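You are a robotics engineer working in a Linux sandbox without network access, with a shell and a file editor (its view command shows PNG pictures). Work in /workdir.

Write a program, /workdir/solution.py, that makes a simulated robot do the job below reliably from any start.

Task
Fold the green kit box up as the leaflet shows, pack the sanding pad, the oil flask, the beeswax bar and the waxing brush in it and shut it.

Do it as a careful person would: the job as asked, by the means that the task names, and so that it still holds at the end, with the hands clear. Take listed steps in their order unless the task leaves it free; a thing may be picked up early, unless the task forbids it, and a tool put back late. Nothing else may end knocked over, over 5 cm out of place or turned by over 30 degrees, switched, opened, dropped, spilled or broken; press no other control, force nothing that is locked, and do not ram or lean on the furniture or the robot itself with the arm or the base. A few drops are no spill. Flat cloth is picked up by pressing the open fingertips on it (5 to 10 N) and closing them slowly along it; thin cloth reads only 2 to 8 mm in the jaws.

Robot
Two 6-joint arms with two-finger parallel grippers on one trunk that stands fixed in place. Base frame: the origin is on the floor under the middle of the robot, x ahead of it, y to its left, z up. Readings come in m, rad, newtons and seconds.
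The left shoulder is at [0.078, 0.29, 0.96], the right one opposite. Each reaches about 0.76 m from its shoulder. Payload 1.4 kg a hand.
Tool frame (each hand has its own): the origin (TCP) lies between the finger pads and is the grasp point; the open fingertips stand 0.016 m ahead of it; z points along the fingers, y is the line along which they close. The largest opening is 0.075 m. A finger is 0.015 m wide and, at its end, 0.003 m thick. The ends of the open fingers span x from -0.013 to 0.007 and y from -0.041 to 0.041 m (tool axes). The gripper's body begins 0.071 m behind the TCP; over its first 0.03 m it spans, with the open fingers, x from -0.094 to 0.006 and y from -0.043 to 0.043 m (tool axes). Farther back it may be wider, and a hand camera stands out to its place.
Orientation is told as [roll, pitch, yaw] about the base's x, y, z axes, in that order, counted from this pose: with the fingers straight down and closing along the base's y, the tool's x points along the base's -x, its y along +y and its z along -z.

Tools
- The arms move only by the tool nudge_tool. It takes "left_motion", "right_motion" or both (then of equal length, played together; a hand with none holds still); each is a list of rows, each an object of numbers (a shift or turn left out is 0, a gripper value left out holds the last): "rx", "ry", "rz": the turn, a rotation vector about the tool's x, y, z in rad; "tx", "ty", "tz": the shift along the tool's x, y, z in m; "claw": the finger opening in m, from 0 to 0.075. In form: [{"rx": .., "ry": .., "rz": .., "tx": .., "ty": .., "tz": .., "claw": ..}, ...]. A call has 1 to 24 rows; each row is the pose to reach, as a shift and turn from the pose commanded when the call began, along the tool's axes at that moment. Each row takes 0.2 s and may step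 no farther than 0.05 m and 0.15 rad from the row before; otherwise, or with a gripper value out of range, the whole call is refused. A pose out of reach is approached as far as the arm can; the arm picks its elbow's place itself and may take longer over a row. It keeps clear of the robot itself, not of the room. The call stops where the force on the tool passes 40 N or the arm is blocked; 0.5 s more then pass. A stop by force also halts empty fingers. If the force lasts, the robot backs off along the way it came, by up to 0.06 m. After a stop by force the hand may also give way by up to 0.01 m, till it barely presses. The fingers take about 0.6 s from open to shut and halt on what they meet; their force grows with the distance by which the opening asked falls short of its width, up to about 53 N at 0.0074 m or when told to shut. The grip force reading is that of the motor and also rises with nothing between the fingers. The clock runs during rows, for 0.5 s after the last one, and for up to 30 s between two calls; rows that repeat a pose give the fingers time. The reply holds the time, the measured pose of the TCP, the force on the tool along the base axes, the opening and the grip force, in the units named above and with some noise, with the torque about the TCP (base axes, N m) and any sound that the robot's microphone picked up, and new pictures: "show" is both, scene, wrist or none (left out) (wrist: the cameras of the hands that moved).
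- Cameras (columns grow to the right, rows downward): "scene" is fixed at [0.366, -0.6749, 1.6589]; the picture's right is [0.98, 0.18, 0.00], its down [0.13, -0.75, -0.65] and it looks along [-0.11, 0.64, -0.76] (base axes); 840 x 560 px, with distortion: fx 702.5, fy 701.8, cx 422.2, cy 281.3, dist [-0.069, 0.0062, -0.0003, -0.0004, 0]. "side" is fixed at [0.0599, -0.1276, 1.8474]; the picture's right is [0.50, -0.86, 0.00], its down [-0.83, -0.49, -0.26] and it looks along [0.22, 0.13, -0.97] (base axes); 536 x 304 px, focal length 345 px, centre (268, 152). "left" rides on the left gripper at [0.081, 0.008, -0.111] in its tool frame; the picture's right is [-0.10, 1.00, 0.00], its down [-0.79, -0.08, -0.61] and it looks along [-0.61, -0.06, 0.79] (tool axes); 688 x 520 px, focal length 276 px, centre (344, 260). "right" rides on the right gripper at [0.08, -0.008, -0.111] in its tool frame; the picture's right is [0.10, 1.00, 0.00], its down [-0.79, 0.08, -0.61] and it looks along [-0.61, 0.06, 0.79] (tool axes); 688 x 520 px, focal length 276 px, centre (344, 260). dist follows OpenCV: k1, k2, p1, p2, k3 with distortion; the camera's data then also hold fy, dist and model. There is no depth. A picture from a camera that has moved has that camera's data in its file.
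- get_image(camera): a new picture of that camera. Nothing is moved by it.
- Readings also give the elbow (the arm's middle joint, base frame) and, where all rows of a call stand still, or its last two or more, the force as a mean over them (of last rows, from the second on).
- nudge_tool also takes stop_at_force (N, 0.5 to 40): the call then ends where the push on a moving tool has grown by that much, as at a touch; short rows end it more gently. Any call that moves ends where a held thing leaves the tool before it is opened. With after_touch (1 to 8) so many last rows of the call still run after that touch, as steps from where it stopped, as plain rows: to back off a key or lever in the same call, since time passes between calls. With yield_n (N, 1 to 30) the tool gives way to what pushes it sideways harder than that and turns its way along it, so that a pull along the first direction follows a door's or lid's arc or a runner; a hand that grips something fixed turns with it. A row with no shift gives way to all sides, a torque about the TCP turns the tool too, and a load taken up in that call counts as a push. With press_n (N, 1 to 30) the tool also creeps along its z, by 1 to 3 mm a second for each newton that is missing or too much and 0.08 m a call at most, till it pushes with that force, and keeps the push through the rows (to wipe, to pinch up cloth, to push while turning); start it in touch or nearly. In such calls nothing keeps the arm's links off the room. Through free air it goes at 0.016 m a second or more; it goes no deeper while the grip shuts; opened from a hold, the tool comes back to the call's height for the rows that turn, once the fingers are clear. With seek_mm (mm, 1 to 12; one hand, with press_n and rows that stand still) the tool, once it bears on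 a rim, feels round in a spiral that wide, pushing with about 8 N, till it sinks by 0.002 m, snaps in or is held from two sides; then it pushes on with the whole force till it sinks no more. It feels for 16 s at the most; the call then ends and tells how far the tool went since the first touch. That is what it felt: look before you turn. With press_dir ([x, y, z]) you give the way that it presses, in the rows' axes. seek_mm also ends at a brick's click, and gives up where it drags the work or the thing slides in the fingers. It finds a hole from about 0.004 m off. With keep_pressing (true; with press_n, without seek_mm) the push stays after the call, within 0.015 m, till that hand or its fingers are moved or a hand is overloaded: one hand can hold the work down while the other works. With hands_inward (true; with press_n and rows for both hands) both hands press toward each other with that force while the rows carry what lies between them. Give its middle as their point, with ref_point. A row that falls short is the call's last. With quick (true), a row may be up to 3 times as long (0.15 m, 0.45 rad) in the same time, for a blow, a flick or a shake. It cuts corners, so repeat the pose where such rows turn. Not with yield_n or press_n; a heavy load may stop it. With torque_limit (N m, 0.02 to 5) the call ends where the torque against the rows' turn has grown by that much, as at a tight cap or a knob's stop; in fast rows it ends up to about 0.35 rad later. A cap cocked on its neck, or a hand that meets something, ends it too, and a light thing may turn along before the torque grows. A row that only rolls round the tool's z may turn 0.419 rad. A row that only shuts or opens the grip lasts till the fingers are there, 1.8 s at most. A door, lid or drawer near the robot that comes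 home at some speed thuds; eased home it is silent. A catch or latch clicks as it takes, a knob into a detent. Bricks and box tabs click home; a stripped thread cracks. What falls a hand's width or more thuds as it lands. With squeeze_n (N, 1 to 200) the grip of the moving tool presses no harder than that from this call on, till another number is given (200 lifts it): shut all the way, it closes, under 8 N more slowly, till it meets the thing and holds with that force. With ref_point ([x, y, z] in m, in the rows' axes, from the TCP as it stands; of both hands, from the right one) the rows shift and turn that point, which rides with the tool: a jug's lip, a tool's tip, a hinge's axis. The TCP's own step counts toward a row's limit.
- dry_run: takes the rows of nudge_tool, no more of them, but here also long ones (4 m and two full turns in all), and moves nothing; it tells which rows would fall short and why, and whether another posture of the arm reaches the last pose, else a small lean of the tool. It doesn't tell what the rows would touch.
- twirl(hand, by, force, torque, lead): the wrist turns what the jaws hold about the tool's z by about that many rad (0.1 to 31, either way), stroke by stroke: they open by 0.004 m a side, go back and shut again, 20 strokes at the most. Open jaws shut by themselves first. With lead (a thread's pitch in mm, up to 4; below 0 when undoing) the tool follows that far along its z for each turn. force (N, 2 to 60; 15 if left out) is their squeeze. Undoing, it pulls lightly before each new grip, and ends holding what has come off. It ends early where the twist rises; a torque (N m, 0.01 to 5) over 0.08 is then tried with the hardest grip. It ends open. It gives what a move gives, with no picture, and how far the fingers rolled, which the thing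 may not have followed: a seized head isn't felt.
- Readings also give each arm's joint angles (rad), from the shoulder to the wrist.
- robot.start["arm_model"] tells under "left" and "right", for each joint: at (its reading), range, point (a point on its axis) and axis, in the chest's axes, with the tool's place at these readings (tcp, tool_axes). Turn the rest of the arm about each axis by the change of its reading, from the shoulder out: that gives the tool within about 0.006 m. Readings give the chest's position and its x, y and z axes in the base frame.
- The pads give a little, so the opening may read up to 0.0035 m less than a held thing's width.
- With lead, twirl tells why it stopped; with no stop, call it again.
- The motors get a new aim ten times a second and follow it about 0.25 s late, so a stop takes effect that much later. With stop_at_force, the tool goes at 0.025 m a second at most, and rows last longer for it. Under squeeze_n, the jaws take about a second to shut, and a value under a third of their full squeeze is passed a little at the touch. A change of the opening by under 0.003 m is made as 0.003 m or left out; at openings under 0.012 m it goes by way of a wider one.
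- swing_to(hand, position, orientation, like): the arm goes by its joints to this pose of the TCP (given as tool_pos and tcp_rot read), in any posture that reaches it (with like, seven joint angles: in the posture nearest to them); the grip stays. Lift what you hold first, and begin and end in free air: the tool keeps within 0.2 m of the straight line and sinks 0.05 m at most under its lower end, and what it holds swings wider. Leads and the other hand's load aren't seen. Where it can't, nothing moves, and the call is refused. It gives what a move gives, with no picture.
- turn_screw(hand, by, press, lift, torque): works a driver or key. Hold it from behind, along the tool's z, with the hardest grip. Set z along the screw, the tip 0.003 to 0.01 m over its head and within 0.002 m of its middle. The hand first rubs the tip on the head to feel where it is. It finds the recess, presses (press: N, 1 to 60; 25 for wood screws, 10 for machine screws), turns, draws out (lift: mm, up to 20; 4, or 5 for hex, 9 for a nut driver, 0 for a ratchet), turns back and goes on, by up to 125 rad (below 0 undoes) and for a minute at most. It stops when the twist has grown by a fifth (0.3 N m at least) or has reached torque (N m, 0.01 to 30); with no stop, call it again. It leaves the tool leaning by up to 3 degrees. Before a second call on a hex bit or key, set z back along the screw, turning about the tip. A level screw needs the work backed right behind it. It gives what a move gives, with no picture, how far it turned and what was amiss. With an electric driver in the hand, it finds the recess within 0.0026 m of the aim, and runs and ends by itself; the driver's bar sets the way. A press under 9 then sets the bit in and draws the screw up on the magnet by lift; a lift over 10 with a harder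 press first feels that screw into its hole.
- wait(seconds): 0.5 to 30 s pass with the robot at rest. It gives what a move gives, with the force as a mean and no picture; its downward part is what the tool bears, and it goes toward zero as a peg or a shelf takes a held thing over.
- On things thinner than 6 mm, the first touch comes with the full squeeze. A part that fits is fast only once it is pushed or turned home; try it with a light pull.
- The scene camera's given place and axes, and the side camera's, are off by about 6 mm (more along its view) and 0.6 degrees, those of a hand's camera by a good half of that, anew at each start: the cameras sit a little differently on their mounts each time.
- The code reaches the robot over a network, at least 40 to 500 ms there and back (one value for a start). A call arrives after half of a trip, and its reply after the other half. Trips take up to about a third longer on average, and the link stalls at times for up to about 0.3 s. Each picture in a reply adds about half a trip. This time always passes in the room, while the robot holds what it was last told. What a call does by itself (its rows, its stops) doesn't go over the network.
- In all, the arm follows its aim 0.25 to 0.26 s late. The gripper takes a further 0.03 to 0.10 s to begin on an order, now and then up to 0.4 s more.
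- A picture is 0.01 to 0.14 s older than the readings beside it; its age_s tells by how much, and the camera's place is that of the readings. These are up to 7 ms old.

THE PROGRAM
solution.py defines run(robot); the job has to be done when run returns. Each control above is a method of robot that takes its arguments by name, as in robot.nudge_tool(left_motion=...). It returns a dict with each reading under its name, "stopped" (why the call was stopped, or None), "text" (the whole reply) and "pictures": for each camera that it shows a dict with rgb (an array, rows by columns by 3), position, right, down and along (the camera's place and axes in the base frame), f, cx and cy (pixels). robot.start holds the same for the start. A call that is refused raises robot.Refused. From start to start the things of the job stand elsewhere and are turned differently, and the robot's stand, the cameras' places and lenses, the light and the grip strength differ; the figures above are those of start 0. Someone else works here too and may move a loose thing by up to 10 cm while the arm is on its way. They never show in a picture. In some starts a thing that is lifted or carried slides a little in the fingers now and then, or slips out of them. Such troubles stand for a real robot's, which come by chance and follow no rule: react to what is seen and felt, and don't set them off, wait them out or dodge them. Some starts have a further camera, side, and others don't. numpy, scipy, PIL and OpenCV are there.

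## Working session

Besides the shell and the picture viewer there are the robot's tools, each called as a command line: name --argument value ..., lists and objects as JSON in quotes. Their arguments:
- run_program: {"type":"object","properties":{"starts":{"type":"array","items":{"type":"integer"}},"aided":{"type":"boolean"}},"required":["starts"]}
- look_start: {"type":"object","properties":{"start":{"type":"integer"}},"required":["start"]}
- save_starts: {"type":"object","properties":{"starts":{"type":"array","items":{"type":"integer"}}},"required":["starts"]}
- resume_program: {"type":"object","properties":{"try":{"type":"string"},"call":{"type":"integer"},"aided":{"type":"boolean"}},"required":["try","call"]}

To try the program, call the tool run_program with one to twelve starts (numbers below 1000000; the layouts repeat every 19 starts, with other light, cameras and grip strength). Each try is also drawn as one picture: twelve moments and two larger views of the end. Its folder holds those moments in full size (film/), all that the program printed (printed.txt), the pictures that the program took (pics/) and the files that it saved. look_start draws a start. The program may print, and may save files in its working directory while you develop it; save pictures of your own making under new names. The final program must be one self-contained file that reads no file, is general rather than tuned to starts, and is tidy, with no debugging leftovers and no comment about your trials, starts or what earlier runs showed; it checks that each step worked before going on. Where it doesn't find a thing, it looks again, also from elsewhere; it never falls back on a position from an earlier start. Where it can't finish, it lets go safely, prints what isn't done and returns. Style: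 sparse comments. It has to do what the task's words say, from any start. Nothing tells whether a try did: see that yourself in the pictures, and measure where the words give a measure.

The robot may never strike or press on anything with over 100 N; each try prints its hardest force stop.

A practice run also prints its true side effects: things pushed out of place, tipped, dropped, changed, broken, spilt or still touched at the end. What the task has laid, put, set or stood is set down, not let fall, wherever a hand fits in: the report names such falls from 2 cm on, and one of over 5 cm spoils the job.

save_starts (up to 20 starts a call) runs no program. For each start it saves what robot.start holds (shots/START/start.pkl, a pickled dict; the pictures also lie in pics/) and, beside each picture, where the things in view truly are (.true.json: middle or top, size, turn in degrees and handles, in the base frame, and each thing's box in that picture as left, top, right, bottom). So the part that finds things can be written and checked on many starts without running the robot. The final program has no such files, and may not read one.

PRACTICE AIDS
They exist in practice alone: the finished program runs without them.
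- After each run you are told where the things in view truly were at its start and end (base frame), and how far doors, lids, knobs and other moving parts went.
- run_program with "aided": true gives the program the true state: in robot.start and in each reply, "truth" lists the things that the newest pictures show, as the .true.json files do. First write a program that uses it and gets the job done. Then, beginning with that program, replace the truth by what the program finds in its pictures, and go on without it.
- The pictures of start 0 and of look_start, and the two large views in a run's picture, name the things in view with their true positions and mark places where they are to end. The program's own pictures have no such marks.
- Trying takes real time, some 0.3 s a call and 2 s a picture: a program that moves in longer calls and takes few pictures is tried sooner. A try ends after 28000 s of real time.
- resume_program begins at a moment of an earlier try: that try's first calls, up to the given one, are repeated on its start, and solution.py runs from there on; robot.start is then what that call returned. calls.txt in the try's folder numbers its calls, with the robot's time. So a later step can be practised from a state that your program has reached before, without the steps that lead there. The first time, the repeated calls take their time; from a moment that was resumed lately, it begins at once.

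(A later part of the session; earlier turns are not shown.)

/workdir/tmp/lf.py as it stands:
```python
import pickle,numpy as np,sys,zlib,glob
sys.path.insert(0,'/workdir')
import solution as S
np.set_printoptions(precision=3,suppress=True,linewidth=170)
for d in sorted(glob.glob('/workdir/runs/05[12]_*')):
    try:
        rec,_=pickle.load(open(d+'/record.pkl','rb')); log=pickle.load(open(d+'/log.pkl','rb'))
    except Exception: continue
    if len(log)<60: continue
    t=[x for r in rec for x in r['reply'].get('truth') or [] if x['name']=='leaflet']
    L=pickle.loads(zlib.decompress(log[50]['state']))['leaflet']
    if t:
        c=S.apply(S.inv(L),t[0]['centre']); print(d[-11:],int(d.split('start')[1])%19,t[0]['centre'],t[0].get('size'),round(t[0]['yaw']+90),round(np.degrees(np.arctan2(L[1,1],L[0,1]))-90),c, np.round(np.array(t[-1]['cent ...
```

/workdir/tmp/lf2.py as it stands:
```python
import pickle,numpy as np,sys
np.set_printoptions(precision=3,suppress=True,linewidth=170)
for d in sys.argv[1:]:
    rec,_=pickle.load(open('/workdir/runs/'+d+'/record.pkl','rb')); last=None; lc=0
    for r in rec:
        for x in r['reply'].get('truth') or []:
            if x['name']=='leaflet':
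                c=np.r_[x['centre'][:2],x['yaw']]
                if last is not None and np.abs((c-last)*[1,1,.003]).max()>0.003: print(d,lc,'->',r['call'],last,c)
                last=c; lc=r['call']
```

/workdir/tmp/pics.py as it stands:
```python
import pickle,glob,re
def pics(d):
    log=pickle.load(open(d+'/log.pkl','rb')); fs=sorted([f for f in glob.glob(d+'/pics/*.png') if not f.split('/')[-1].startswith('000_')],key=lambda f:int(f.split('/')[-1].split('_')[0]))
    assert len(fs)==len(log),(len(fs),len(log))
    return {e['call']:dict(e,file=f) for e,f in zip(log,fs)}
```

```bash
cd /workdir && export OMP_NUM_THREADS=1 OPENBLAS_NUM_THREADS=1; python3 tmp/lf2.py $(ls runs | grep -E '^05[012]_'); python3 tmp/lf.py; cat tmp/lid.py | head -30; cat tmp/show.py
```

```text
051_start57 691 -> 692 [  0.639   0.119 -90.   ] [  0.642   0.121 -89.   ]
051_start59 664 -> 729 [  0.645   0.025 -92.   ] [  0.651   0.016 -89.   ]
051_start59 767 -> 779 [  0.651   0.016 -89.   ] [  0.65    0.021 -90.   ]
051_start67 607 -> 674 [  0.738  -0.017 -89.   ] [  0.742  -0.029 -87.   ]
051_start75 450 -> 612 [  0.643   0.02  -90.   ] [  0.647   0.014 -88.   ]
052_start76 675 -> 677 [  0.638   0.118 -90.   ] [  0.642   0.12  -89.   ]
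052_start78 116 -> 117 [  0.644   0.024 -93.   ] [  0.647   0.025 -92.   ]
052_start78 691 -> 758 [  0.647   0.025 -92.   ] [  0.594  -0.027 -72.   ]
052_start78 765 -> 766 [  0.595  -0.026 -72.   ] [  0.594  -0.02  -72.   ]
052_start78 767 -> 770 [  0.594  -0.02  -72.   ] [  0.554   0.111 -80.   ]
052_start78 800 -> 801 [  0.554   0.111 -80.   ] [  0.56   0.11 -81.  ]
052_start78 801 -> 802 [  0.56   0.11 -81.  ] [  0.578   0.107 -84.   ]
052_start78 871 -> 880 [  0.578   0.107 -84.   ] [  0.58   0.11 -84.  ]
052_start78 884 -> 887 [  0.58   0.11 -84.  ] [  0.601   0.082 -87.   ]
052_start78 891 -> 901 [  0.601   0.082 -87.   ] [  0.612   0.049 -90.   ]
052_start86 646 -> 660 [  0.738  -0.017 -89.   ] [  0.686  -0.07  -70.   ]
052_start86 665 -> 666 [  0.686  -0.065 -70.   ] [  0.683  -0.057 -71.   ]
052_start94 640 -> 874 [  0.644   0.02  -90.   ] [  0.649   0.056 -90.   ]
051_start57 0 [0.637, 0.117, 0.873] [0.42, 0.193, 0.265] 0 0 [0.008 0.004 0.164] [0.007 0.006 0.   ]
051_start58 1 [0.692, 0.02, 0.873] [0.42, 0.193, 0.265] 0 0 [0.005 0.002 0.162] [0. 0. 0.]
051_start59 2 [0.644, 0.024, 0.873] [0.42, 0.193, 0.265] -3 -3 [0.011 0.005 0.166] [ 0.006 -0.003  0.   ]
051_start62 5 [0.688, 0.134, 0.873] [0.42, 0.193, 0.265] -2 -2 [ 0.015 -0.002  0.168] [0. 0. 0.]
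051_start63 6 [0.745, 0.062, 0.873] [0.42, 0.193, 0.265] 0 0 [ 0.011 -0.005  0.166] [0. 0. 0.]
051_start64 7 [0.691, 0.068, 0.873] [0.42, 0.193, 0.265] 0 0 [0.01  0.007 0.165] [0. 0. 0.]
051_start66 9 [0.645, -0.031, 0.873] [0.42, 0.193, 0.265] 0 -1 [ 0.01  -0.01   0.165] [0. 0. 0.]
051_start67 10 [0.738, -0.017, 0.873] [0.42, 0.193, 0.265] 1 1 [0.006 0.005 0.163] [ 0.004 -0.012  0.   ]
051_start71 14 [0.695, 0.04, 0.873] [0.42, 0.193, 0.265] 1 1 [ 0.02  -0.015  0.171] [0. 0. 0.]
051_start73 16 [0.692, 0.02, 0.873] [0.42, 0.193, 0.265] 0 -1 [0.01  0.009 0.165] [0. 0. 0.]
051_start74 17 [0.784, 0.032, 0.873] [0.42, 0.193, 0.265] 4 3 [0.011 0.009 0.166] [0. 0. 0.]
051_start75 18 [0.643, 0.02, 0.873] [0.42, 0.193, 0.265] 0 0 [0.008 0.007 0.163] [ 0.004 -0.006  0.   ]
052_start76 0 [0.637, 0.117, 0.873] [0.42, 0.193, 0.265] 0 -1 [ 0.014 -0.005  0.167] [0.007 0.004 0.   ]
052_start77 1 [0.692, 0.02, 0.873] [0.42, 0.193, 0.265] 0 0 [ 0.009 -0.     0.164] [0. 0. 0.]
052_start78 2 [0.642, 0.025, 0.873] [0.42, 0.193, 0.265] -2 -2 [0.005 0.001 0.162] [-0.03   0.024  0.   ]
052_start79 3 [0.789, 0.018, 0.873] [0.42, 0.193, 0.265] 0 0 [0.011 0.008 0.166] [0. 0. 0.]
052_start81 5 [0.688, 0.134, 0.873] [0.42, 0.193, 0.265] -2 -2 [0.011 0.005 0.166] [0. 0. 0.]
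052_start83 7 [0.691, 0.068, 0.873] [0.42, 0.193, 0.265] 0 0 [0.007 0.008 0.163] [0. 0. 0.]
052_start86 10 [0.738, -0.017, 0.873] [0.42, 0.193, 0.265] 1 1 [0.003 0.001 0.16 ] [-0.055 -0.04   0.   ]
052_start88 12 [0.688, 0.058, 0.873] [0.42, 0.193, 0.265] -2 -2 [0.009 0.01  0.164] [0. 0. 0.]
052_start90 14 [0.695, 0.04, 0.873] [0.42, 0.193, 0.265] 1 2 [0.012 0.001 0.166] [0. 0. 0.]
052_start92 16 [0.692, 0.02, 0.873] [0.42, 0.193, 0.265] 0 0 [0.01  0.005 0.165] [0. 0. 0.]
052_start94 18 [0.643, 0.02, 0.873] [0.42, 0.193, 0.265] 0 -1 [0.005 0.007 0.162] [0.006 0.036 0.   ]
exec(open('/workdir/tmp/off.py').read())
from pics import pics
import json; from PIL import Image
def pic(e):
    g=restore(DevRig.__new__(DevRig),zlib.decompress(e['state'])); data=json.load(open(e['file'][:-3]+'json')); data['rgb']=np.array(Image.open(e['file']).convert('RGB'))
    return g,g.sight.prepare(e['cam'],data)
def test(run,base,calls):
    P=pics('/workdir/runs/'+run); g,_=pic(P[base]); ps=[pic(P[c]) for c in calls if c in P]
    g.true,g.things=ps[-1][0].true,ps[-1][0].things
    for _,p in ps: p.pixel=np.linalg.norm(g.box.pose[:3,3]-p.pose[:3,3])/p.focal[0]
    t=time.time(); g.sight.match_outline([p for _,p in ps],LID_SHAPES)
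    print(run,[p.camera for _,p in ps],f'{time.time()-t:.1f}s',{k:(g.box.angles[k],round(g.true[k])) for k in SHUT},g.errors()[:26], 'fit',[round(g.sight.fit(p,commit=False),2) for _,p in ps])
if __name__=='__main__':
  test('045_start25',1067,[1067,1068]); test('045_start25',1067,[1068]); test('045_start25',1067,[1080,1081,1082,1083]); test('045_start25',1067,[1080,1081,1082,1083,1090,1091])
  test('045_start37',756,[756,757]); test('045_start37',756,[769,770,771,772]); test('045_start37',756,[757]); test('045_start37',756,range(840,846));
  test('045_start36',881,[881,882]); test('045_start36',881,[882])
import sys,cv2,numpy as np
sys.path.insert(0,'/workdir/tmp')
from pics import pics
# show.py RUN cols scale call call ...
P=pics('/workdir/runs/'+sys.argv[1]); cols=int(sys.argv[2]); sc=float(sys.argv[3]); ims=[]
for c in sys.argv[4:]:
    c,*crop=c.split(':')
    im=cv2.imread(P[int(c)]['file'] if c.isdigit() else __import__('glob').glob(f'/workdir/runs/{sys.argv[1]}/film/{c[1:]}_*')[0])
    if crop: x0,y0,x1,y1=map(int,crop[0].split(',')); im=im[y0:y1,x0:x1]
    im=cv2.resize(im,(int(688*sc),int(520*sc)),interpolation=cv2.INTER_AREA if im.shape[1]>688*sc else cv2.INTER_CUBIC)
    im=(255*(im/255.)**0.8).astype('u1'); cv2.putText(im,c,(3,14),0,0.5,(0,255,255),1); ims.append(im)
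while len(ims)%cols: ims.append(np.zeros_like(ims[0]))
cv2.imwrite('/workdir/tmp/a.png',np.vstack([np.hstack(ims[k:k+cols]) for k in range(0,len(ims),cols)]))
```

```bash
cd /workdir && cat src/fold.py
```

```text
# ---------------------------------------------------------------- folding
CREASE = 1.2  # N m that a metre of crease resists with


def total_of(rig, names):
    return sum(rig.box.angles[name] for name in names)


def ears_of(name):
    return [ear for ear in NAMES if PANELS[ear].parent == name and ear.endswith('ear')]


def resistance(name, angle, rest):
    """The moment of a crease that is bent on from where it rests. A side's ears come down on the flat walls and must bend too."""
    return CREASE * PANELS[name].width * (np.clip((angle - rest) / (12 + 0.9 * rest), 0, 1) + name.endswith('side') * np.interp(angle, (130, 145), (0, 1)))


def hand_axes(F, tilt, lean, roll):
    """Pointing at a panel that lies flat in F, tilted over its crease and leaning along it; at roll 0 the jaws close across it."""
    return F[:3, :3] @ turn(EY, -tilt) @ turn(EX, -lean) @ turn(EZ, roll) @ tool(-EZ, x=EY)


def finger_points(claw, side):
    sides = (1, -1) if side == 0 else (side,)
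    return np.vstack([(EDGES + [0, claw / 2, 0]) * [1, s, 1] for s in sides])


def against(box, name, R, along, overlap, side=0, back=0.0, flank=True):
    """The pose in which a finger of the shut hand (side 0: both) touches a panel's outer face, its tip that far from the free edge,
    and the place on the panel where it touches. With flank, a panel that has not come upright yet is met by the finger's flank on its edge.
    """
    F, panel = box.frames[name], PANELS[name]
    out, normal = F[:3, 0], F[:3, 2]
    edge = apply(F, (panel.length, along, -CARD / 2))
    if flank and normal[2] > 0:
        tip, away = edge - EZ * min(overlap, edge[2] - TABLE - 0.001), np.cross(F[:3, 1], EZ)
    else:
        tip, away = edge - overlap * out, -normal
    T = at_point(R, tip, (0.002, 0, TIP_Z))
    p = (apply(T, finger_points(0, side)) - edge) @ F[:3, :3]
    depth = p[:, 2] / -(away @ normal)
    reach = p[:, 0] + depth * (away @ out)
    on = (reach < 0.001) & (p[:, 1] + along > panel.low[1]) & (p[:, 1] + along < panel.high[1])
    first = np.argmax(np.where(on, depth, -1 - reach))
    return shifted(T, away * (back + depth[first])), (panel.length + reach[first], along + p[first, 1])


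def pushing(box, name, T, load):
    """A step that pushes a panel on; while that lies low, also toward its crease so that its edge stays on the finger."""
    F = box.frames[name]
    return Step(T, 0.0, -F[:3, 0] * np.interp(F[2, 2], (0.3, 0.8), (0.5, 6.0)) * (load > 0), box=box, normal=F[:3, 2], load=load)


def hold_steps(box, option, force=16.0):
    name, spot, heading, lean, roll = option
    R = turn(EZ, heading) @ turn(EY, lean) @ turn(EZ, roll) @ DOWN
    own = (0.007 if R[2, 0] < 0 else -0.003, 0, TIP_Z)
    return [Step(at_point(R, apply(box.frames[name], (*spot, 0)) + EZ * CARD / 2, own), 0.0, -force * EZ, own)]


def hold_options(hand, box, holds):
    options = []
    for rank, (name, spot) in enumerate(holds):
        way = BASES[hand] - apply(box.frames[name], (*spot, 0))
        home = deg(np.arctan2(way[1], way[0]))
        options += [(0.4 * rank + (swing / 60) ** 2 + ((lean - 38) / 16) ** 2 + (roll % 180 != 0) * 0.3, (name, spot, round(home + swing), lean, roll))
                    for swing, lean, roll in product(range(-80, 81, 20), (15, 28, 38, 46), range(0, 360, 45))]
    return options


def approach(rig, hand, pose_of, claw):
    """Travels to a pose close to the work, looks from there, and makes up for what that shows."""
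    rig.travel(hand, pose_of(), claw)
    for shift, cameras in ((0.002, [hand]), (0.001, ['scene', 'side']), (0.008, ['scene', 'side', hand])):
        rig.sight.loosen(shift)
        if rig.look(*cameras):
            return rig.follow(hand, [Step(pose_of())], limit=3)
    raise Setback('the box is not where it was')


def take_hold(rig, hand, hold):
    def step(tipped=False):
        rig.sight.tipped = tipped
        return hold_steps(rig.box, hold)[0]

    approach(rig, hand, lambda: shifted(step().T, 0.012 * EZ), 0.0)
    above, last = step().T, step(hold[0] == 'lid')
    down = [Step(T) for T in line(shifted(above, 0.006 * EZ), last.T, 0.007)]
    rig.ease(hand, down + [Step(last.T, 0.0, last.push * part, last.point) for part in (0.2, 0.5, 0.8, 1, 1)])
    rig.holder, rig.holding, rig.held = hand, last, hold[:2]


def let_go(rig, rise=1):
    hand, step, tipped = rig.holder, rig.holding, rig.sight.tipped
    rig.holder, rig.sight.tipped = None, False
    if hand:
        rig.send({hand: [Step(step.T, 0.0, step.push * part, step.point) for part in (0.6, 0.3, 0)]})
        rig.withdraw(hand, 0.03 + 0.025 * (tipped or not rise), rise=rise)


def swept_card(boxes):
    """Points on the edges of the panels that move from box to box, as spheres that may be passed more closely than an arm."""
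    pts = [np.zeros((0, 3))]
    for a, b in zip(boxes, boxes[1:]):
        change = {name: b.angles[name] - angle for name, angle in a.angles.items()}
        moving = [any(abs(change[link]) > 3 for link in lineage(name)) for name in NAMES]
        for t in np.linspace(0, 1, int(sum(map(abs, change.values())) / 8) + 2):
            frames = list(a.folded({name: a.angles[name] + t * by for name, by in change.items()}).frames.values())
            pts += [apply(frames[i], EDGE_AT[EDGE_PANEL == i][::2]) for i in np.flatnonzero(moving)]
    pts = np.vstack(pts)
    return np.c_[pts, np.full(len(pts), -0.005)]


def alone(rig, what, options, steps_of):
    """Chooses which hand does a job and how, and parks the other one."""
    plans = {hand: rig.choose(hand, options, steps_of, rig.swept(other(hand), [Step(home_pose(other(hand)))])) for hand in HANDS}
    hand = rig.worker = min(HANDS, key=lambda hand: plans[hand][1])
    if plans[hand][0] is None:
        raise Setback(f'no way to {what}')
    rig.planned(hand, what, plans[hand][0], plans[hand][1], steps_of)
    rig.park(other(hand))
    return hand, plans[hand][0]


def assign(rig, what, options, steps_of, holds=()):
    """Chooses which hand does a job and how, and has the other one hold the box down at one of these places. Each new try varies the choice."""
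    options = [(dislike + rig.tries * rig.dice.random(), option) for dislike, option in options]
    if not holds:
        return alone(rig, what, options, steps_of)
    rig.sight.tipped = holds[0][0] == 'lid'
    box, plans = rig.box, []
    if rig.holder and rig.held in holds:
        hand = other(rig.holder)
        option, cost = rig.choose(hand, options, steps_of, rig.spheres(rig.holder))
        if option is not None and gaps_between(rig.spheres(rig.holder)[0], swept_card([step.box for step in steps_of(option)])).min() > 0.012:
            plans.append((cost - 3, hand, option, None))
    for hand in HANDS:
        option, cost = rig.choose(hand, options, steps_of, None, min([HOPELESS] + [plan[0] for plan in plans]))
        if option is None:
            continue
        helper, card = other(hand), swept_card([step.box for step in steps_of(option)])
        real, told = rig.swept(hand, steps_of(option))
        hold, _ = rig.choose(helper, hold_options(helper, box, holds), lambda o: hold_steps(box, o), (np.vstack([real, card]), told), 400)
        if hold is None:
            continue
        steps = hold_steps(box, hold)
        option, cost = rig.choose(hand, options, steps_of, rig.swept(helper, steps))
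        if option is not None:
            plans.append((cost + rig.cost(helper, steps, (card, told[-1:])) + 0.4 * holds.index(hold[:2]), hand, option, hold))
    if not plans:
        raise Trouble(f'no way to {what}')
    cost, hand, option, hold = min(plans, key=lambda plan: plan[0])
    if hold:
        rig.sight.tipped = bool(rig.holder) and rig.held[0] == 'lid'
        let_go(rig)
        if gaps_between(rig.spheres(hand)[0], rig.swept(other(hand), hold_steps(box, hold))[0]).min() < 0.08:
            rig.travel(hand, home_pose(hand))
        take_hold(rig, other(hand), hold)
    rig.worker = hand
    rig.planned(hand, what, (option, hold), cost, lambda _: steps_of(option))
    return hand, option


def peel(rig, names, places, holds):
    """Lifts a low panel's edge: one fingertip rests on the card inside the crease, the other pinches the edge up."""
    length = sum(PANELS[name].length for name in names)
    rest = sum(rig.box.angles[name] for name in names)

    def grip(option, angle, inside=min(0.016, 0.069 - length), pin=None):
        along, lean, roll, _ = option
        H = rig.box.crease(names[0])
        span = np.array([inside + length * np.cos(rad(angle)) + 0.005 * (angle == 0), length * np.sin(rad(angle))])
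        R = hand_axes(H, deg(np.arctan2(span[1], span[0])) - 3, lean, roll)
        width = min(OPEN, np.linalg.norm(span))
        own = np.array([0.007 if R[2, 0] < -0.02 else -0.003, np.sign(-R[:, 1] @ H[:3, 0]) * width / 2, TIP_Z])
        pin = apply(H, (-inside, along, CARD / 2)) if pin is None else pin
        point = own * [1, np.interp(angle, (0, 6), (0.3, 1)), 1] + R[2] * span[1]
        push = -EZ * np.interp(angle, (25, 45), (14, 11.5)) - H[:3, 0] * np.interp(angle, (0, 50), (6, 4.8))
        return Step(at_point(R, pin, own), width, push, point, rig.box.folded({name: (rest + angle) / len(names) for name in names})), own

    options = [(i * 0.2 + (lean / 15) ** 2 + ((50 - top) / 12) ** 2, (along, lean, roll, top))
               for (i, along), lean, roll, top in product(enumerate(places), (0, 8, -8, 15, -15, 22, -22, 29, -29, 38, -38), (0, 180), (50, 43, 36, 29))]
    hand, option = assign(rig, 'lift the ' + names[-1], options, lambda o: [grip(o, angle)[0] for angle in (0, o[-1])], holds)
    arm, top = rig.arms[hand], option[-1]
    approach(rig, hand, lambda: shifted(grip(option, 0)[0].T, (0.012 + length * np.sin(rad(rest))) * EZ), grip(option, 0)[0].claw)
    start, own = grip(option, 0)
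    rig.follow(hand, [Step(shifted(start.T, z * EZ)) for z in (0.005, 0.003)], limit=3)
    rig.send({hand: [Step(start.T, None, -down * EZ, start.point) for down in (2, 5.5, 10, 14)] + [start]}, rest=1)
    rig.trace(hand, start)
    rig.send({hand: [Step(start.T, 0.0, start.push, start.point)]}, squeeze_n=(8, 11)[rig.tries % 2])
    rig.trace(hand, start)
    pin = apply(arm.pose, own * [1, arm.width / start.claw, 1])
    pin[2] = TABLE + CARD
    inside = max(0.0, arm.width - length + 0.002)
    for angles in np.array_split(np.linspace(0, top, top // 3)[1:], 2):
        steps = [grip(option, angle, inside, pin)[0] for angle in angles]
        through = rig.send({hand: [Step(step.T, None, step.push, step.point) for step in steps]}, may_stop=True)
        rig.trace(hand, steps[-1])
        if not through or arm.width < length - 0.012:
            break
    last = steps[-1]
    rig.send({hand: [Step(last.T, OPEN, -8 * EZ, own)] * 2}, squeeze_n=200)
    rig.ease(hand, [Step(last.T, None, -4 * EZ, own), Step(last.T), Step(shifted(last.T, 0.015 * EZ))])
    rig.sight.expect({names[-1]: kept_angle(rest + angles[-1] - 4)}, 6)


def overhang(R, F):
    """How far the shut fingers' flank that faces the crease hangs over."""
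    p = finger_points(0, 0) @ R.T
    low, high = p[p[:, 2] < p[:, 2].min() + 0.005], p[p[:, 2] < p[:, 2].min() + 0.025]
    return deg(np.arctan2((low @ F[:3, 0]).min() - (high @ F[:3, 0]).min(), 0.02))


def fold_over(rig, name, top, places, holds):
    """Pushes a raised panel over with the shut fingers, then lets it spring back to what it keeps."""
    panel = PANELS[name]
    rig.sight.tipped = holds[0][0] == 'lid'
    H, rest = rig.box.crease(name), rig.box.angles[name]
    deep = 0.3 * panel.length
    first = min(deep, panel.length * np.sin(rad(rest)) - 0.001)

    def push(option, angle, back=0.0):
        along, tilt, lean, roll = option
        now = rig.box.folded({name: angle})
        overlap = np.interp(angle, (55, 90), (first, deep))
        T, (out, _) = against(now, name, hand_axes(H, tilt, lean, roll), along, overlap, back=back)
        return pushing(now, name, T, (back <= 0) * resistance(name, angle + 1, rest) / max(out, panel.length - overlap))

    def press(angle, share=1.0):
        step = push(option, angle)
        return Step(step.T, 0.0, share * step.load * step.normal, box=step.box)

    hang = {pose: overhang(hand_axes(H, *pose), H) for pose in product((-25, -15, -5, 5, 15, 25), (0, 15, -15, 30, -30, 42, -42), range(0, 360, 45))}
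    options = [(i * 0.2 + (max(0, h + 5) / 12) ** 2 + (pose[0] / 30) ** 2 + (pose[1] / 30) ** 2 + (pose[2] % 90 != 0) * 0.3, (along, *pose))
               for i, along in enumerate(places) for pose, h in hang.items() if h < 45]
    hand, option = assign(rig, 'fold the ' + name, options, lambda o: [push(o, rest, 0.011), push(o, 80), push(o, top)], holds)
    approach(rig, hand, lambda: shifted(push(option, rest, 0.011).T, 0.008 * EZ), 0.0)
    rig.follow(hand, [Step(push(option, rest, back).T) for back in (0.01, 0.008, 0.003)], limit=3)
    angles, free = np.linspace(rest, top, int((top - rest) / 9) + 2), rig.arms[hand].bias
    rig.follow(hand, [push(option, angle) for angle in angles[angles < 85]], patience=3)
    rig.arms[hand].bias = free
    rig.follow(hand, [press(angle, 0.85) for angle in np.r_[angles[angles >= 85], top]], 8, patience=2)
    kept = kept_angle(min(top, 150) if ears_of(name) else top)
    rig.ease(hand, [press(angle, max(0, 0.6 - i / 10)) for i, angle in enumerate(np.linspace(top, kept - 10, 12))] + [push(option, kept - 10, 0.006)], rows=8)
    rig.sight.expect({name: kept, **dict.fromkeys(ears_of(name), -10)}, 6)
    rig.withdraw(hand)


def fold_ear(rig, name, holds, top=163, loose=0.0048):
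    """Takes the ear loosely between the jaws and turns it in, far past square and back."""
    rest, upward, side = rig.box.angles[name], np.sign(rig.box.crease(name)[2, 1]), PANELS[name].parent

    def held(option, angle, claw=loose, lift=0.0, pull=0.0, upright=0.0):
        out, toward, lean, aslant, more, ahead, flip = option
        now, askew = rig.box.folded({name: angle, side: rig.box.angles[side] + upright}), max(0, ahead - angle + rest)
        F = now.frames[name]
        axes, point = (F @ bend(askew))[:3, :3], apply(F, (out, 0.002 * upward, 0))
        way = lean * unit((point - BASES[toward]) * [1, 1, 0]) @ axes
        across = np.clip(way[2], -aslant, aslant)
        axes = axes @ turn(EZ, upward * (way[0] + more)) @ turn(EX, -upward * across)
        T = at_point(tool(-upward * axes[:, 1], y=flip * axes[:, 2]), point, (0.002, 0, TIP_Z + lift))
        return Step(T, claw + 0.025 * np.sin(rad(askew + abs(across))), pull * resistance(name, angle, rest) / out * F[:3, 2], box=now)

    leans = [(HANDS[0], 0, 0)] + list(product(HANDS, (14, 24, 33), (0, 10)))
    options = [((lean / 20) ** 2 + (aslant / 5) ** 2 + (more / 16) ** 2 + (ahead / 16) ** 2 + (0.047 - out) * 100, (out, toward, lean, aslant, more, ahead, flip))
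               for out, (toward, lean, aslant), more, ahead, flip in product((0.047, 0.04), leans, (0, 12, -12), (0, 15, 30), (1, -1))]
    hand, option = assign(rig, 'fold the ' + name, options, lambda o: [held(o, rest, 0.026, 0.025)] + [held(o, a) for a in (rest, 45, 85, 125, top) if rest <= a <= top], holds)
    approach(rig, hand, lambda: held(option, rest, 0.026, 0.03).T, 0.026)
    rest = rig.box.angles[name]
    rig.follow(hand, [held(option, rest, 0.026, lift) for lift in (0.012, 0)], limit=2)
    rig.send({hand: [held(option, rest)]}, rest=1, squeeze_n=200)
    for angles in np.array_split(np.linspace(rest, top, int((top - rest) / 7) + 5)[1:], 4):
        rig.send({hand: [held(option, angle, pull=0.8) for angle in angles]})
        rig.trace(hand, held(option, angles[-1]))
        rig.arms[hand].make_up(0.6, 2)
    kept = max(84, kept_angle(top - 6))
    rig.ease(hand, [held(option, angle) for angle in np.linspace(top, kept, int(top - kept) // 8 + 2)])
    lacking = np.clip(93 - rig.box.angles[side], 0, 11)
    if lacking > 6:
        rig.send({hand: [held(option, kept, 0.0, upright=lacking * part) for part in (0, 0, 0.4, 0.8, 1, 1, 0.6, 0.3)]}, squeeze_n=20)
        rig.trace(hand, held(option, kept))
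    rig.send({hand: [held(option, kept, 0.024, lift, upright=0.3 * lacking) for lift in (0, 0, 0, 0.012, 0.03, 0.05)]}, squeeze_n=200)
    rig.sight.expect({name: kept}, 6)
    rig.sight.doubt([side], 3)


HEEL = np.array([-0.085, 0, -0.071])


def astride(rig, option, height, claw, down=0.0):
    """The jaws round the end of the double wall, the hand leaning so far that its heel lies on the wall's top."""
    lean, roll = option
    H, box = rig.box.crease('front wall'), rig.box.folded(LOCKED)
    ahead = hand_axes(H, 0, 0, roll)[:, 0]
    T = at_point(tool(-EZ, x=ahead) @ turn(EY, lean), apply(H, (-0.004, 0, height)) + 0.066 * ahead)
    return Step(T, claw, -down * EZ - 2 * H[:3, 0], HEEL, box.folded(dict.fromkeys(FRONT, 0)))


def roll_front(rig, holds):
    """Bends the inner wall into a hook, pushes the front wall up by it, and rolls it over the ears."""
    box, rig.clicks = rig.box, 0
    H = box.crease('front wall')
    wall, hook = box.angles['front wall'], box.angles['wall top'] + box.angles['inner wall']
    rest = wall + hook
    first = min(0.012, apply(box.frames['inner wall'], (0.052, 0, -CARD / 2))[2] - TABLE - 0.001)
    # the front wall's angle, the wall top's and the inner wall's, and the share of their strength that wall and hook resist with
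    path = np.array([(wall, box.angles['wall top'], box.angles['inner wall'], 0, 0)] + [row for row in (
        (10, 16, 24, 0.9, 0.9), (8, 27, 41, 0.7, 1), (25, 26.5, 39.5, 1, 0.95), (86, 26.5, 39.5, 1, 0.85),
        (87, 30, 70, 0.9, 1.2), (88, 45, 95, 0.9, 1.3), (90, 90, 90, 0.9, 1)) if sum(row[:3]) > rest + 10 and row[0] > wall - 5])

    def state(total):
        row = [np.interp(total, path[:, :3].sum(1), column) for column in path.T]
        return rig.box.folded(dict(zip(FRONT, row))), np.array(row[3:])

    def push(option, total, back=0.0):
        along, tilt, lean, roll, steep, _ = option
        now, shares = state(total)
        R = hand_axes(H, np.interp(total, (40, 70, 90, 145, 185, 225, 270), (tilt, 0, 0, -steep, -steep, -8, 8)), lean, roll)
        side = np.sign(-R[:, 1] @ H[:3, 0])
        T, (out, _) = against(now, 'inner wall', R, along, np.interp(total, (40, 75), (first, 0.012)), side, back, flank=total < 90)
        claw = np.interp(total, (105, 140), (0, 0.058))
        if total > 145:
            claw = min(0.058, trailing_gap(now, T, side) + np.interp(total, (175, 200), (0.005, 0)))
        touch = apply(now.frames['inner wall'], (out, along, 0))
        levers = np.array([np.cross(-H[:3, 1], touch - apply(now.frames[name], (x, along, 0))) for name, x in (('front wall', 0), ('wall top', 0.0035))])
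        force = np.linalg.lstsq(np.vstack([levers, 0.004 * np.eye(3)]), np.r_[shares * CREASE * 0.18, 0, 0, 0], rcond=None)[0]
        force = force * np.interp(total, (200, 250), (1, 0)) - np.interp(total, (200, 235, 270), (0, 5, 3)) * EZ
        force -= now.frames['front wall'][:3, 0] * max(0, np.interp(total, (60, 90), (6.5, 0)) + force @ now.frames['front wall'][:3, 0]) * (total < 90)
        return Step(T @ frame(p=(0, -side * claw / 2, 0)), claw, force * (back <= 0), (0, side * claw / 2, TIP_Z), now)

    def trailing_gap(now, T, side):
        F = now.frames['front wall']
        p = (apply(T, finger_points(0, -side)) - F[:3, 3]) @ F[:3, :3]
        way = -side * T[:3, 1] @ F[:3, :3]
        gap = (p[:, 2] + CARD / 2) / -way[2]
        reach = p[:, 0] + gap * way[0]
        return max(0.0, gap[reach < max(0.0545, reach.min() + 0.001)].max())

    def steps_of(option):
        rolling = [push(option, rest, 0.015)] + [push(option, total) for total in (80, 144, 180, 220, 266) if total > rest]
        return rolling + [astride(rig, (option[-1], option[3]), 0.01, 0.012, 20)]

    options = [(((0.055 - along) / 0.02) ** 2 + ((tilt + 15) / 12) ** 2 + (lean / 18) ** 2 + ((28 - steep) / 8) ** 2 + (22 - heel) / 2,
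                (along * np.cos(rad(roll)), tilt, lean, roll, steep, heel))
               for along, tilt, lean, roll, steep, heel in product((0.055, 0.04, 0.025), (-15, -5, 5, 15), (0, 12, -12, 24, -24), (0, 180), (28, 20), (22, 19))]
    hand, option = assign(rig, 'fold the front wall', options, steps_of, holds)
    approach(rig, hand, lambda: shifted(push(option, rest, 0.015).T, 0.008 * EZ), push(option, rest).claw)
    rig.follow(hand, [Step(push(option, rest, back).T) for back in (0.014, 0.012, 0.006)], limit=3)
    totals = np.linspace(270, rest, int((270 - rest) / 9) + 2)[::-1]
    rig.follow(hand, [push(option, total) for total in totals], limit=6, patience=2)
    rig.send({hand: [Step(push(option, 270).T, 0.0)]}, rest=4, squeeze_n=40)
    rig.trace(hand, push(option, 270))
    rig.mark('rolled')
    if not 0.005 < rig.arms[hand].width < 0.02:
        raise Setback('the front wall has not come between the jaws')
    seat_tabs(rig, hand, (option[-1], option[3]))


def seat_tabs(rig, hand, option):
    """Presses the wall's top down with the heel of the hand while the jaws pinch the tabs into their slots."""
    arm = rig.arms[hand]

    def pressing(claw, down, rise=0.0):
        return astride(rig, option, apply(inv(rig.box.crease('front wall')), tip_of(arm.pose))[2] + rise, claw, down)

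    rig.ease(hand, [Step(arm.pose, 0.022)], rows=3, squeeze_n=200)
    rig.send({hand: [Step(T) for T in line(arm.goal, astride(rig, option, 0.02, 0).T, 0.01, 0.06)]}, rest=1)
    rig.follow(hand, [astride(rig, option, 0.018, 0.016), astride(rig, option, 0.016, 0.012)], limit=4)
    for downs in ((6, 13, 19, 24), (18, 27), (18, 30)):
        for down in downs:
            rig.send({hand: [pressing(0.012, down)]}, rest=1)
            rig.trace(hand, pressing(0.012, down))
        rig.send({hand: [pressing(0.0, down)]}, rest=2)
        rig.trace(hand, pressing(0.0, 24))
        rig.send({hand: [pressing(0.016, down)]}, rest=2)
        rig.trace(hand, pressing(0.016, 24))
        if rig.clicks > 1:
            break
    rig.ease(hand, [pressing(0.03, down) for down in (24, 16, 8, 0)] + [pressing(0.03, 0, 0.01)])
    rig.sight.expect(LOCKED, 1 if rig.clicks > 1 else 4)
    rig.withdraw(hand, 0.05)


def raise_back(rig, holds):
    """Takes the flap between the jaws, stands the back wall up by it, and lays the lid back again."""
    rest = rig.box.angles['flap']

    def held(option, angle, claw=0.006, pull=0.0):
        along, steep, first, last, end, flip = option
        now = rig.box.folded({'back wall': angle, 'lid': np.interp(angle, (0, 20), (0, 4)), 'flap': np.interp(angle, (0, 10, 30, 90), (steep, steep - 8, 25, end))})
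        F = now.frames['flap']
        R = tool(F[:3, :3] @ turn(EZ, np.interp(angle, (20, 85), (first, last))) @ -EX, y=flip * F[:3, 2])
        return Step(at_point(R, apply(F, (0.024, along, 0)), (0.002, 0, TIP_Z)), claw, pull * now.frames['lid'][:3, 0], box=now)

    def under(option, back, lift=0.0):
        R, H = held(option, 0).T[:3, :3], rig.box.crease('flap')
        edge = PANELS['flap'].length * np.cos(rad(rest))
        return Step(at_point(R, apply(H, (edge - 0.014 + back, option[0], 0.003 + lift)), (0.002, -np.sign(R[2, 1]) * 0.015, TIP_Z)), 0.03, box=rig.box)

    options = [((first / 30) ** 2 + ((last - first) / 50) ** 2 + (along / 0.06) ** 2 + ((15 - end) / 30) ** 2 + (steep - 36) / 10, (along, steep, first, last, end, flip))
               for along, steep, first, last, end, flip in product((0, 0.03, -0.03, 0.05, -0.05), (36, 48, 60), (0, 15, -15, 30, -30), range(-60, 61, 20), (15, 0, -15), (1, -1))]
    hand, option = assign(rig, 'raise the back wall', options, lambda o: [under(o, 0.022), under(o, 0)] + [held(o, angle, pull=3) for angle in (10, 45, 70, 90)], holds)
    approach(rig, hand, lambda: under(option, 0.022, 0.02).T, 0.03)
    rig.follow(hand, [under(option, *place) for place in ((0.022, 0.007), (0.02, 0), (0.01, 0), (0, 0), (0, 0))], limit=3)
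    rig.send({hand: [Step(under(option, 0, 0.008).T, 0.014), held(option, 3)]}, rest=1, squeeze_n=200)
    rig.trace(hand, held(option, 3))
    rig.sight.expect({'back wall': 40}, 10)
    for start, end, claw, pull in ((3, 20, 0.006, 0), (20, 60, 0.0, 3), (60, 90, 0.0, 3), (90, 20, 0.006, 0), (20, 0, 0.006, 0)):
        rig.send({hand: [held(option, angle, claw, pull) for angle in np.linspace(start, end, abs(end - start) // 5 + 2)[1:]]}, squeeze_n=200 if claw else 15)
        rig.trace(hand, held(option, end))
    rig.ease(hand, [held(option, angle) for angle in np.linspace(0, 20, 6)])
    rig.send({hand: [Step(held(option, 20).T @ frame(p=-back * EZ), 0.03) for back in (0, 0, 0.015, 0.03, 0.045)]})
    rig.sight.expect({'back wall': 18, 'lid': 0, 'flap': max(rest, kept_angle(option[1]))}, 4)


def lay_back(rig, holds):
    """Presses a lid that has stayed up down to the table, since from there it could tip the tray."""
    rest = rig.box.angles['back wall']

    def pressing(option, angle, down=0.0, lift=0.0):
        now = rig.box.folded({'back wall': angle})
        step = hold_steps(now, option, down)[0]
        return Step(shifted(step.T, lift * EZ), 0.0, step.push, step.point, now)

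    options = [pair for hand in HANDS for pair in hold_options(hand, rig.box, [('lid', (0.03, 0))])]
    hand, option = assign(rig, 'lay the lid back', options, lambda o: [pressing(o, rest, 0, 0.012), pressing(o, 0, 6)], holds)
    approach(rig, hand, lambda: pressing(option, rest, 0, 0.015).T, 0.0)
    rig.send({hand: [pressing(option, angle, 3) for angle in np.linspace(rest, 0, 8)] + [pressing(option, 0, 8)]}, rest=1)
    rig.trace(hand, pressing(option, 0, 8))
    rig.ease(hand, [pressing(option, angle) for angle in np.linspace(0, 20, 5)])
    rig.sight.expect({'back wall': 18, 'lid': 0}, 4)
    rig.withdraw(hand)
```

```bash
cd /workdir && export OMP_NUM_THREADS=1 OPENBLAS_NUM_THREADS=1; python3 - <<'E'
import sys
sys.path.insert(0,'tmp')
from pics import pics
for r,a,b in (('052_start78',680,775),('052_start86',640,700)):
    P=pics('/workdir/runs/'+r); print(r,[(c,P[c]['cam'][:2]) for c in sorted(P) if a<=c<=b])
E
grep -n -E "carry|SETBACK|STOP|GOAL|draw" runs/052_start78/log.txt | tail -32 | cut -c1-170; cat tmp/off.py; cat src/items.py
```

```text
052_start78 [(680, 'sc'), (682, 'ri'), (684, 'ri'), (685, 'sc'), (687, 'ri'), (688, 'ri'), (690, 'ri'), (692, 'ri'), (694, 'ri'), (697, 'ri'), (705, 'ri'), (713, 'ri'), (715, 'ri'), (718, 'ri'), (726, 'ri'), (727, 'sc'), (728, 'si'), (736, 'ri'), (738, 'ri'), (741, 'ri'), (749, 'ri'), (757, 'ri'), (759, 'ri'), (762, 'ri'), (769, 'ri'), (771, 'ri'), (775, 'le')]
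052_start86 [(640, 'ri'), (643, 'ri'), (651, 'ri'), (659, 'ri'), (662, 'ri'), (668, 'ri'), (670, 'ri'), (672, 'ri'), (678, 'ri'), (680, 'ri'), (683, 'ri'), (691, 'ri'), (699, 'ri')]
245:  STOPPED stopped in row 4 (right hand): the arm was blocked; the commanded pose is now the measured one
246:  STOP call 310 right rows 4 q [ 39.3  52.7 103.1 -19.4 -24.7  67.5] last [ 39.1  58.7 105.9  -6.7 -16.6  64.2]
247:  STOPPED stopped in row 4 (right hand): the arm was blocked; the commanded pose is now the measured one
248:  STOP call 311 right rows 4 q [ 39.2  52.7 103.  -19.1 -24.8  67.5] last [ 39.   58.5 105.8  -7.  -16.8  64.3]
251:  STOPPED stopped in row 1 (left hand): the held thing left the tool; the commanded pose is now the measured one
252:  STOP call 315 left rows 1 q [-15.5  33.3 112.5  36.8  -7.  -13.6] last [-15.9  34.9 112.8  35.9  -9.4 -13.5]
253:  STOPPED stopped in row 4 (right hand): the arm was blocked; the commanded pose is now the measured one
254:  STOP call 316 right rows 4 q [ 39.3  52.8 102.9 -19.  -25.   67.4] last [ 39.   58.7 105.9  -6.7 -16.6  64.2]
255:  STOPPED stopped in row 4 (right hand): the arm was blocked; the commanded pose is now the measured one
256:  STOP call 317 right rows 4 q [ 39.3  52.8 102.8 -18.4 -25.   67.3] last [ 39.   58.5 105.8  -7.  -16.8  64.3]
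261:  STOPPED stopped in row 1 (left hand): the held thing left the tool; the commanded pose is now the measured one
262:  STOP call 324 left rows 1 q [-10.5  48.8  91.   60.8   3.3  -7.4] last [-10.6  50.2  92.6  61.2   4.3  -7.9]
263:  STOPPED stopped in row 4 (right hand): the arm was blocked; the commanded pose is now the measured one
264:  STOP call 325 right rows 4 q [ 39.3  52.8 103.  -18.9 -25.5  67.5] last [ 39.1  58.7 105.9  -6.7 -16.6  64.2]
265:  STOPPED stopped in row 4 (right hand): the arm was blocked; the commanded pose is now the measured one
266:  STOP call 326 right rows 4 q [ 39.3  52.8 103.1 -19.4 -25.6  67.5] last [ 39.   58.5 105.8  -7.  -16.8  64.3]
267:  STOPPED stopped in row 4 (right hand): the arm was blocked; the commanded pose is now the measured one
268:  STOP call 327 right rows 4 q [ 39.3  52.8 103.  -19.1 -25.7  67.4] last [ 38.9  57.6 105.3  -8.4 -17.7  64.7]
278:GOAL [365.  177.9] 0.0 fw=90 wt=88 iw=91 ls=89 lfe=90 rs=89 rfe=90 rbe=-7 | 0.403 0.160 179
355:SETBACK a pose is out of reach
557:r carry waxing brush (180, -22, 0) [-40. -31.] (180, 0) cost 2.2
575:r carry sanding pad (180, 30, 10) [ -49. -362.] (0, 0) cost 8.9
594:r carry oil flask (0, 0, 0) [-40.  22.] (0, 25) cost 4.7
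612:r carry beeswax bar (0, -40, -10) [-131. -325.] (0, 0) cost 9.5
621:SETBACK a finger has come down on the beeswax bar
625:l carry sanding pad (180, -22, 0) [40. 22.] (180, 0) cost 1.3
637:SETBACK a pose is out of reach
644:SETBACK the left hand did not go where it was told
645:SETBACK the left hand did not go where it was told
651:GOAL [365.    4.6] -176.0 fw=90 wt=83 iw=96 bw=10 li=-2 fl=54 ls=89 lw=76 lfe=90 lbe=84 rs=89 rw=100 rfe=90 rbe=84 | 0.320 0.158 -174
656:SETBACK the box is not where it was
662:GOAL [365.  172.9] 0.0 fw=90 wt=83 iw=96 bw=10 li=-2 fl=54 ls=89 lw=76 lfe=90 lbe=84 rs=89 rw=100 rfe=90 rbe=84 | 0.320 0.158 -174
# offline: load a checkpoint
import sys,glob,os; os.chdir('/workdir/tmp')
for f in 'kin arm box geo eye items rig survey fold place pack shut job dev'.split():
    if os.path.exists(f'/workdir/src/{f}.py'): exec(compile(open(f'/workdir/src/{f}.py').read(), f, 'exec'))
def ck(run,mark):
    g=DevRig.__new__(DevRig); restore(g, zlib.decompress(base64.b64decode(open(glob.glob(f'/workdir/runs/{run}*/ck_{mark}_*.txt')[0]).read()))); return g
def why(g,hand,steps,rival=None):
    for s in steps:
        c,q=g.reach_cost(hand,s.T); r=g.room_cost(hand,s,q,rival); print(f'  reach {c:.1f} room {r:.1f}',deg(q).round(),{k:round(v*1000) for k,v in g.tight.items() if v<0})
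class Ideal:
    """a robot that goes exactly where it's told"""
    class Refused(Exception): pass
    def __init__(s,g): s.g=g; s.w={h:g.arms[h].width for h in HANDS}; s.calls=0; s.rows=0
    def reply(s):
        r=dict(stopped=None,text='click click',time=0)
        for h,a in s.g.arms.items():
            T=fk(h,a.aim); r.update({h+'_tool_pos':T[:3,3],h+'_tcp_rot':Rot.from_matrix(T[:3,:3]@DOWN.T).as_euler('xyz'),h+'_width':s.w[h],h+"_grip_force":0,h+"_joint angles":[0]*7,h+'_wrist_force':np.zeros(3)})
        return r
    def nudge_tool(s,**k):
        s.calls+=1
        for h in HANDS:
            for w in k.get(h+'_motion') or []: s.w[h]=w.get('claw',s.w[h]) if k.get('squeeze_n',99)>20 else 0.035 if k['squeeze_n']==20 else s.w[h]; s.rows+=1
            if k.get('squeeze_n')==40 and k.get(h+'_motion'): s.w[h]=0.01
        return s.reply()
    def wait(s,**k): return s.reply()
    def swing_to(s,**k): return s.reply()
def dry(g):
    g.robot=Ideal(g); g.look=lambda *c:1.0; g.snap=lambda *c:None; g.mark=lambda n:None; g.clicks=0; g.record=[]
def fresh(n):
    """a rig at a start, with the box found"""
    f=f'/workdir/tmp/fresh_{n}.pkl'
    if os.path.exists(f): return restore(DevRig.__new__(DevRig),open(f,'rb').read())
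    class R: start=pickle.load(open(f'/workdir/shots/{n}/start.pkl','rb')); Refused=Exception
    g=DevRig(R)
    P=[g.sight.prepare(c,d) for c,d in R.start['pictures'].items()]
    find_box(g,P); g.leaflet=find_leaflet(g,P)
    import json
    for p in glob.glob(f'/workdir/shots/{n}/pics/*.true.json'):
        d=json.load(open(p)); g.seen(dict(text='',truth=d if isinstance(d,list) else d['things']))
    open(f,'wb').write(dump(g)); return g


# ---------------------------------------------------------------- the things to pack
def block(x0, x1, half, z0, z1):
    return np.array(list(product((x0, x1), (-half, half), (z0, z1)))) / 1000


class Item:
    """Its frame lies under its middle, x along it. Its looks are coloured blocks, drawn one over the other; the last one is sought first."""

    def __init__(self, size, looks, middle=0.0, underside=None):
        self.length, self.width, self.height = np.array(size) / 1000
        self.high = np.array([self.length / 2, self.width / 2, self.height])
        self.low = self.high * [-1, -1, 0]
        self.looks, self.middle, self.underside = looks, middle, underside
        self.reversed = frame(turn(EZ, 180), 2 * middle * EX)


ITEMS = {'sanding pad': Item((66, 40, 18), [('blue', block(-33, 33, 20, 0, 18))]),
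         'oil flask': Item((71, 36, 19), [('black', block(23, 35, 6, 5, 14)), ('brown', block(-34.5, 20, 16.5, 5, 15)), ('white', block(-27.5, 12, 11, 19, 19))], -0.006,
                           Item((71, 36, 19), [('black', block(23, 35, 6, 5, 14)), ('amber', block(-34.5, 20, 16.5, 5, 17))], -0.006)),
         'beeswax bar': Item((60, 34, 18), [('yellow', block(-30, 30, 17, 0, 18))]),
         'waxing brush': Item((68, 28, 19), [('red', block(-34, 34, 14, 9, 19))])}


def ramp(x, a, b):
    return np.clip((x - a) / (b - a), 0, 1)


def colours(picture):
    """How well each pixel matches each colour, judged against the table's wood."""
    red, green, blue = np.log(picture.rgb + 8).transpose(2, 0, 1)
    u, v, light = red - green - 0.14, blue - green + 0.12, green - 5.07
    wood = (np.hypot(u, v) < 0.12) & (light > -0.5)
    if wood.sum() > 2000:
        u, v, light = (x - np.median(x[wood]) for x in (u, v, light))
    yellow, glossy = (ramp(-v, *limits) * ramp(np.abs(u - 0.05), 0.32, 0.22) for limits in ((0.22, 0.42), (0.09, 0.17)))
    return {'blue': ramp(v, 0.26, 0.42) * ramp(-u, 0.18, 0.3),
            'yellow': glossy * cv2.dilate(cv2.blur(yellow, (3, 3)), np.ones((45, 45))),
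            'red': ramp(u, 0.24, 0.44),
            'brown': ramp(u, 0.04, 0.16) * ramp(-light, 0.15, 0.45),
            'amber': ramp(u, 0.14, 0.24) * ramp(u, 0.58, 0.48) * ramp(-light, 0.3, 0.5) * ramp(-v, 0.03, 0.12),
            'white': ramp(v - u, 0.06, 0.18) * ramp(light, -0.2, 0.05) * ramp(np.hypot(u + 0.14, v - 0.13), 0.28, 0.18),
            'black': ramp(-light, 0.4, 0.8) * ramp(u, -0.45, -0.3) * ramp(v - u, 0.05, 0.2)}


def ground(box, eye, ray):
    """The frame, where the ray meets it, of what a thing seen along the ray lies on."""
    for name in ('lid', 'back wall', 'base'):
        F = box.frames[name] @ frame(p=EZ * CARD / 2)
        point = eye + ray * ((F[:3, 3] - eye) @ F[:3, 2] + 0.012) / (ray @ F[:3, 2]) - 0.012 * F[:3, 2]
        if F[2, 2] > 0.7 and within(PANELS[name].outline, apply(inv(F), point)):
            return frame(F[:3, :3], point)
    return frame(p=eye + ray * (TABLE + 0.012 - eye[2]) / ray[2] - 0.012 * EZ)


class Match:
    """Lays an item's looks onto the part of a picture round the frame F, leaving out what the box's panels screen."""

    def __init__(self, picture, C, box, item, F, shades):
        self.picture, self.C, self.item, clear = picture, C, item, picture.clear.copy()
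        for name, P in box.frames.items():
            outline = apply(P, PANELS[name].outline)
            if np.prod(apply(inv(P), [C[:3, 3], apply(F, 0.012 * EZ)])[:, 2]) < 0 and apply(inv(C), outline)[:, 2].min() > 0.01:
                cv2.fillConvexPoly(clear, np.int32(picture.project(C, outline)), 0)
        around = picture.project(C, apply(F, block(-65, 65, 65, 0, 20)))
        self.corner, end = np.clip([around.min(0), around.max(0)], 0, clear.shape[::-1]).astype(int)
        part = np.s_[self.corner[1]:end[1], self.corner[0]:end[0]]
        self.clear, self.chief = clear[part], shades[item.looks[-1][0]][part]
        self.gains = [0 * self.clear] + [(2 * shades[colour][part] - 0.8) * self.clear for colour, _ in item.looks]

    def outlines(self, F):
        return [cv2.convexHull(np.int32(8 * (self.picture.project(self.C, apply(F, corners)) - self.corner))) for _, corners in self.item.looks]

    def drawn(self, F):
        mask = np.zeros(self.clear.shape, np.uint8)
        for i, outline in enumerate(self.outlines(F)):
            cv2.fillConvexPoly(mask, outline, i + 1, shift=3)
        return mask

    def score(self, F):
        return np.choose(self.drawn(F), self.gains).sum()

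    def refined(self, F):
        for scale in (4, 4, 4, 2, 2, 1, 1, 0.5):
            F = max((F @ frame(turn(EZ, 2 * yaw), (x / 1000, y / 1000, 0)) for x, y, yaw in scale * np.vstack([np.zeros(3), np.eye(3), -np.eye(3)])), key=self.score)
        return F

    def fit(self, F):
        """How well the item fits there, from 0 to 1."""
        mask = self.drawn(F) > 0
        area = max(mask.sum(), sum(cv2.contourArea(outline) for outline in self.outlines(F)[:2]) / 64, 1)
        near, far = (cv2.dilate(np.uint8(mask), np.ones(2 * [int(np.sqrt(area) * by) + 3])) for by in (0.15, 0.5))
        return (self.score(F) / 1.2 - 2 * self.chief[far > near].sum()) / area


def spot_items(sight, picture, names):
    """For each of these items, the best match in the picture: its fit and its pose."""
    C, shades, found = sight.camera(picture.camera), colours(picture), {}
    for name, item in [(name, ITEMS[name]) for name in names] + [(name, ITEMS[name].underside) for name in names if ITEMS[name].underside]:
        colour, corners = item.looks[-1]
        _, _, stats, centres = cv2.connectedComponentsWithStats(np.uint8(cv2.blur(shades[colour], (3, 3)) * picture.clear > 0.45))
        for size, uv in zip(stats[1:, 4], centres[1:]):
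            ray = unit(picture.on_plane(C, uv, TABLE)[0] - C[:3, 3])
            if size < 20 or ray[2] > -0.3:
                continue
            F = ground(sight.box, C[:3, 3], ray)
            expected = cv2.contourArea(cv2.convexHull(np.float32(picture.project(C, apply(F, corners)))))
            if 0.3 < size / expected < 2.5 and 0.14 < F[0, 3] < 0.95 and abs(F[1, 3]) < 0.65:
                match = Match(picture, C, sight.box, item, F, shades)
                pose = match.refined(max((F @ frame(turn(EZ, yaw)) @ frame(p=-item.middle * EX) for yaw in range(0, 360, 20)), key=match.score))
                pose = max(pose, match.refined(pose @ item.reversed), key=match.score)
                if match.fit(pose) > max(found.get(name, (0,))[0], 0.33 if item is ITEMS[name] else 0.42):
                    found[name] = match.fit(pose), pose
    return found
```

```bash
cd /workdir && export OMP_NUM_THREADS=1 OPENBLAS_NUM_THREADS=1; python3 tmp/show.py 052_start78 3 0.7 727 736 749 757 762 769
```

```text
(no output)
```

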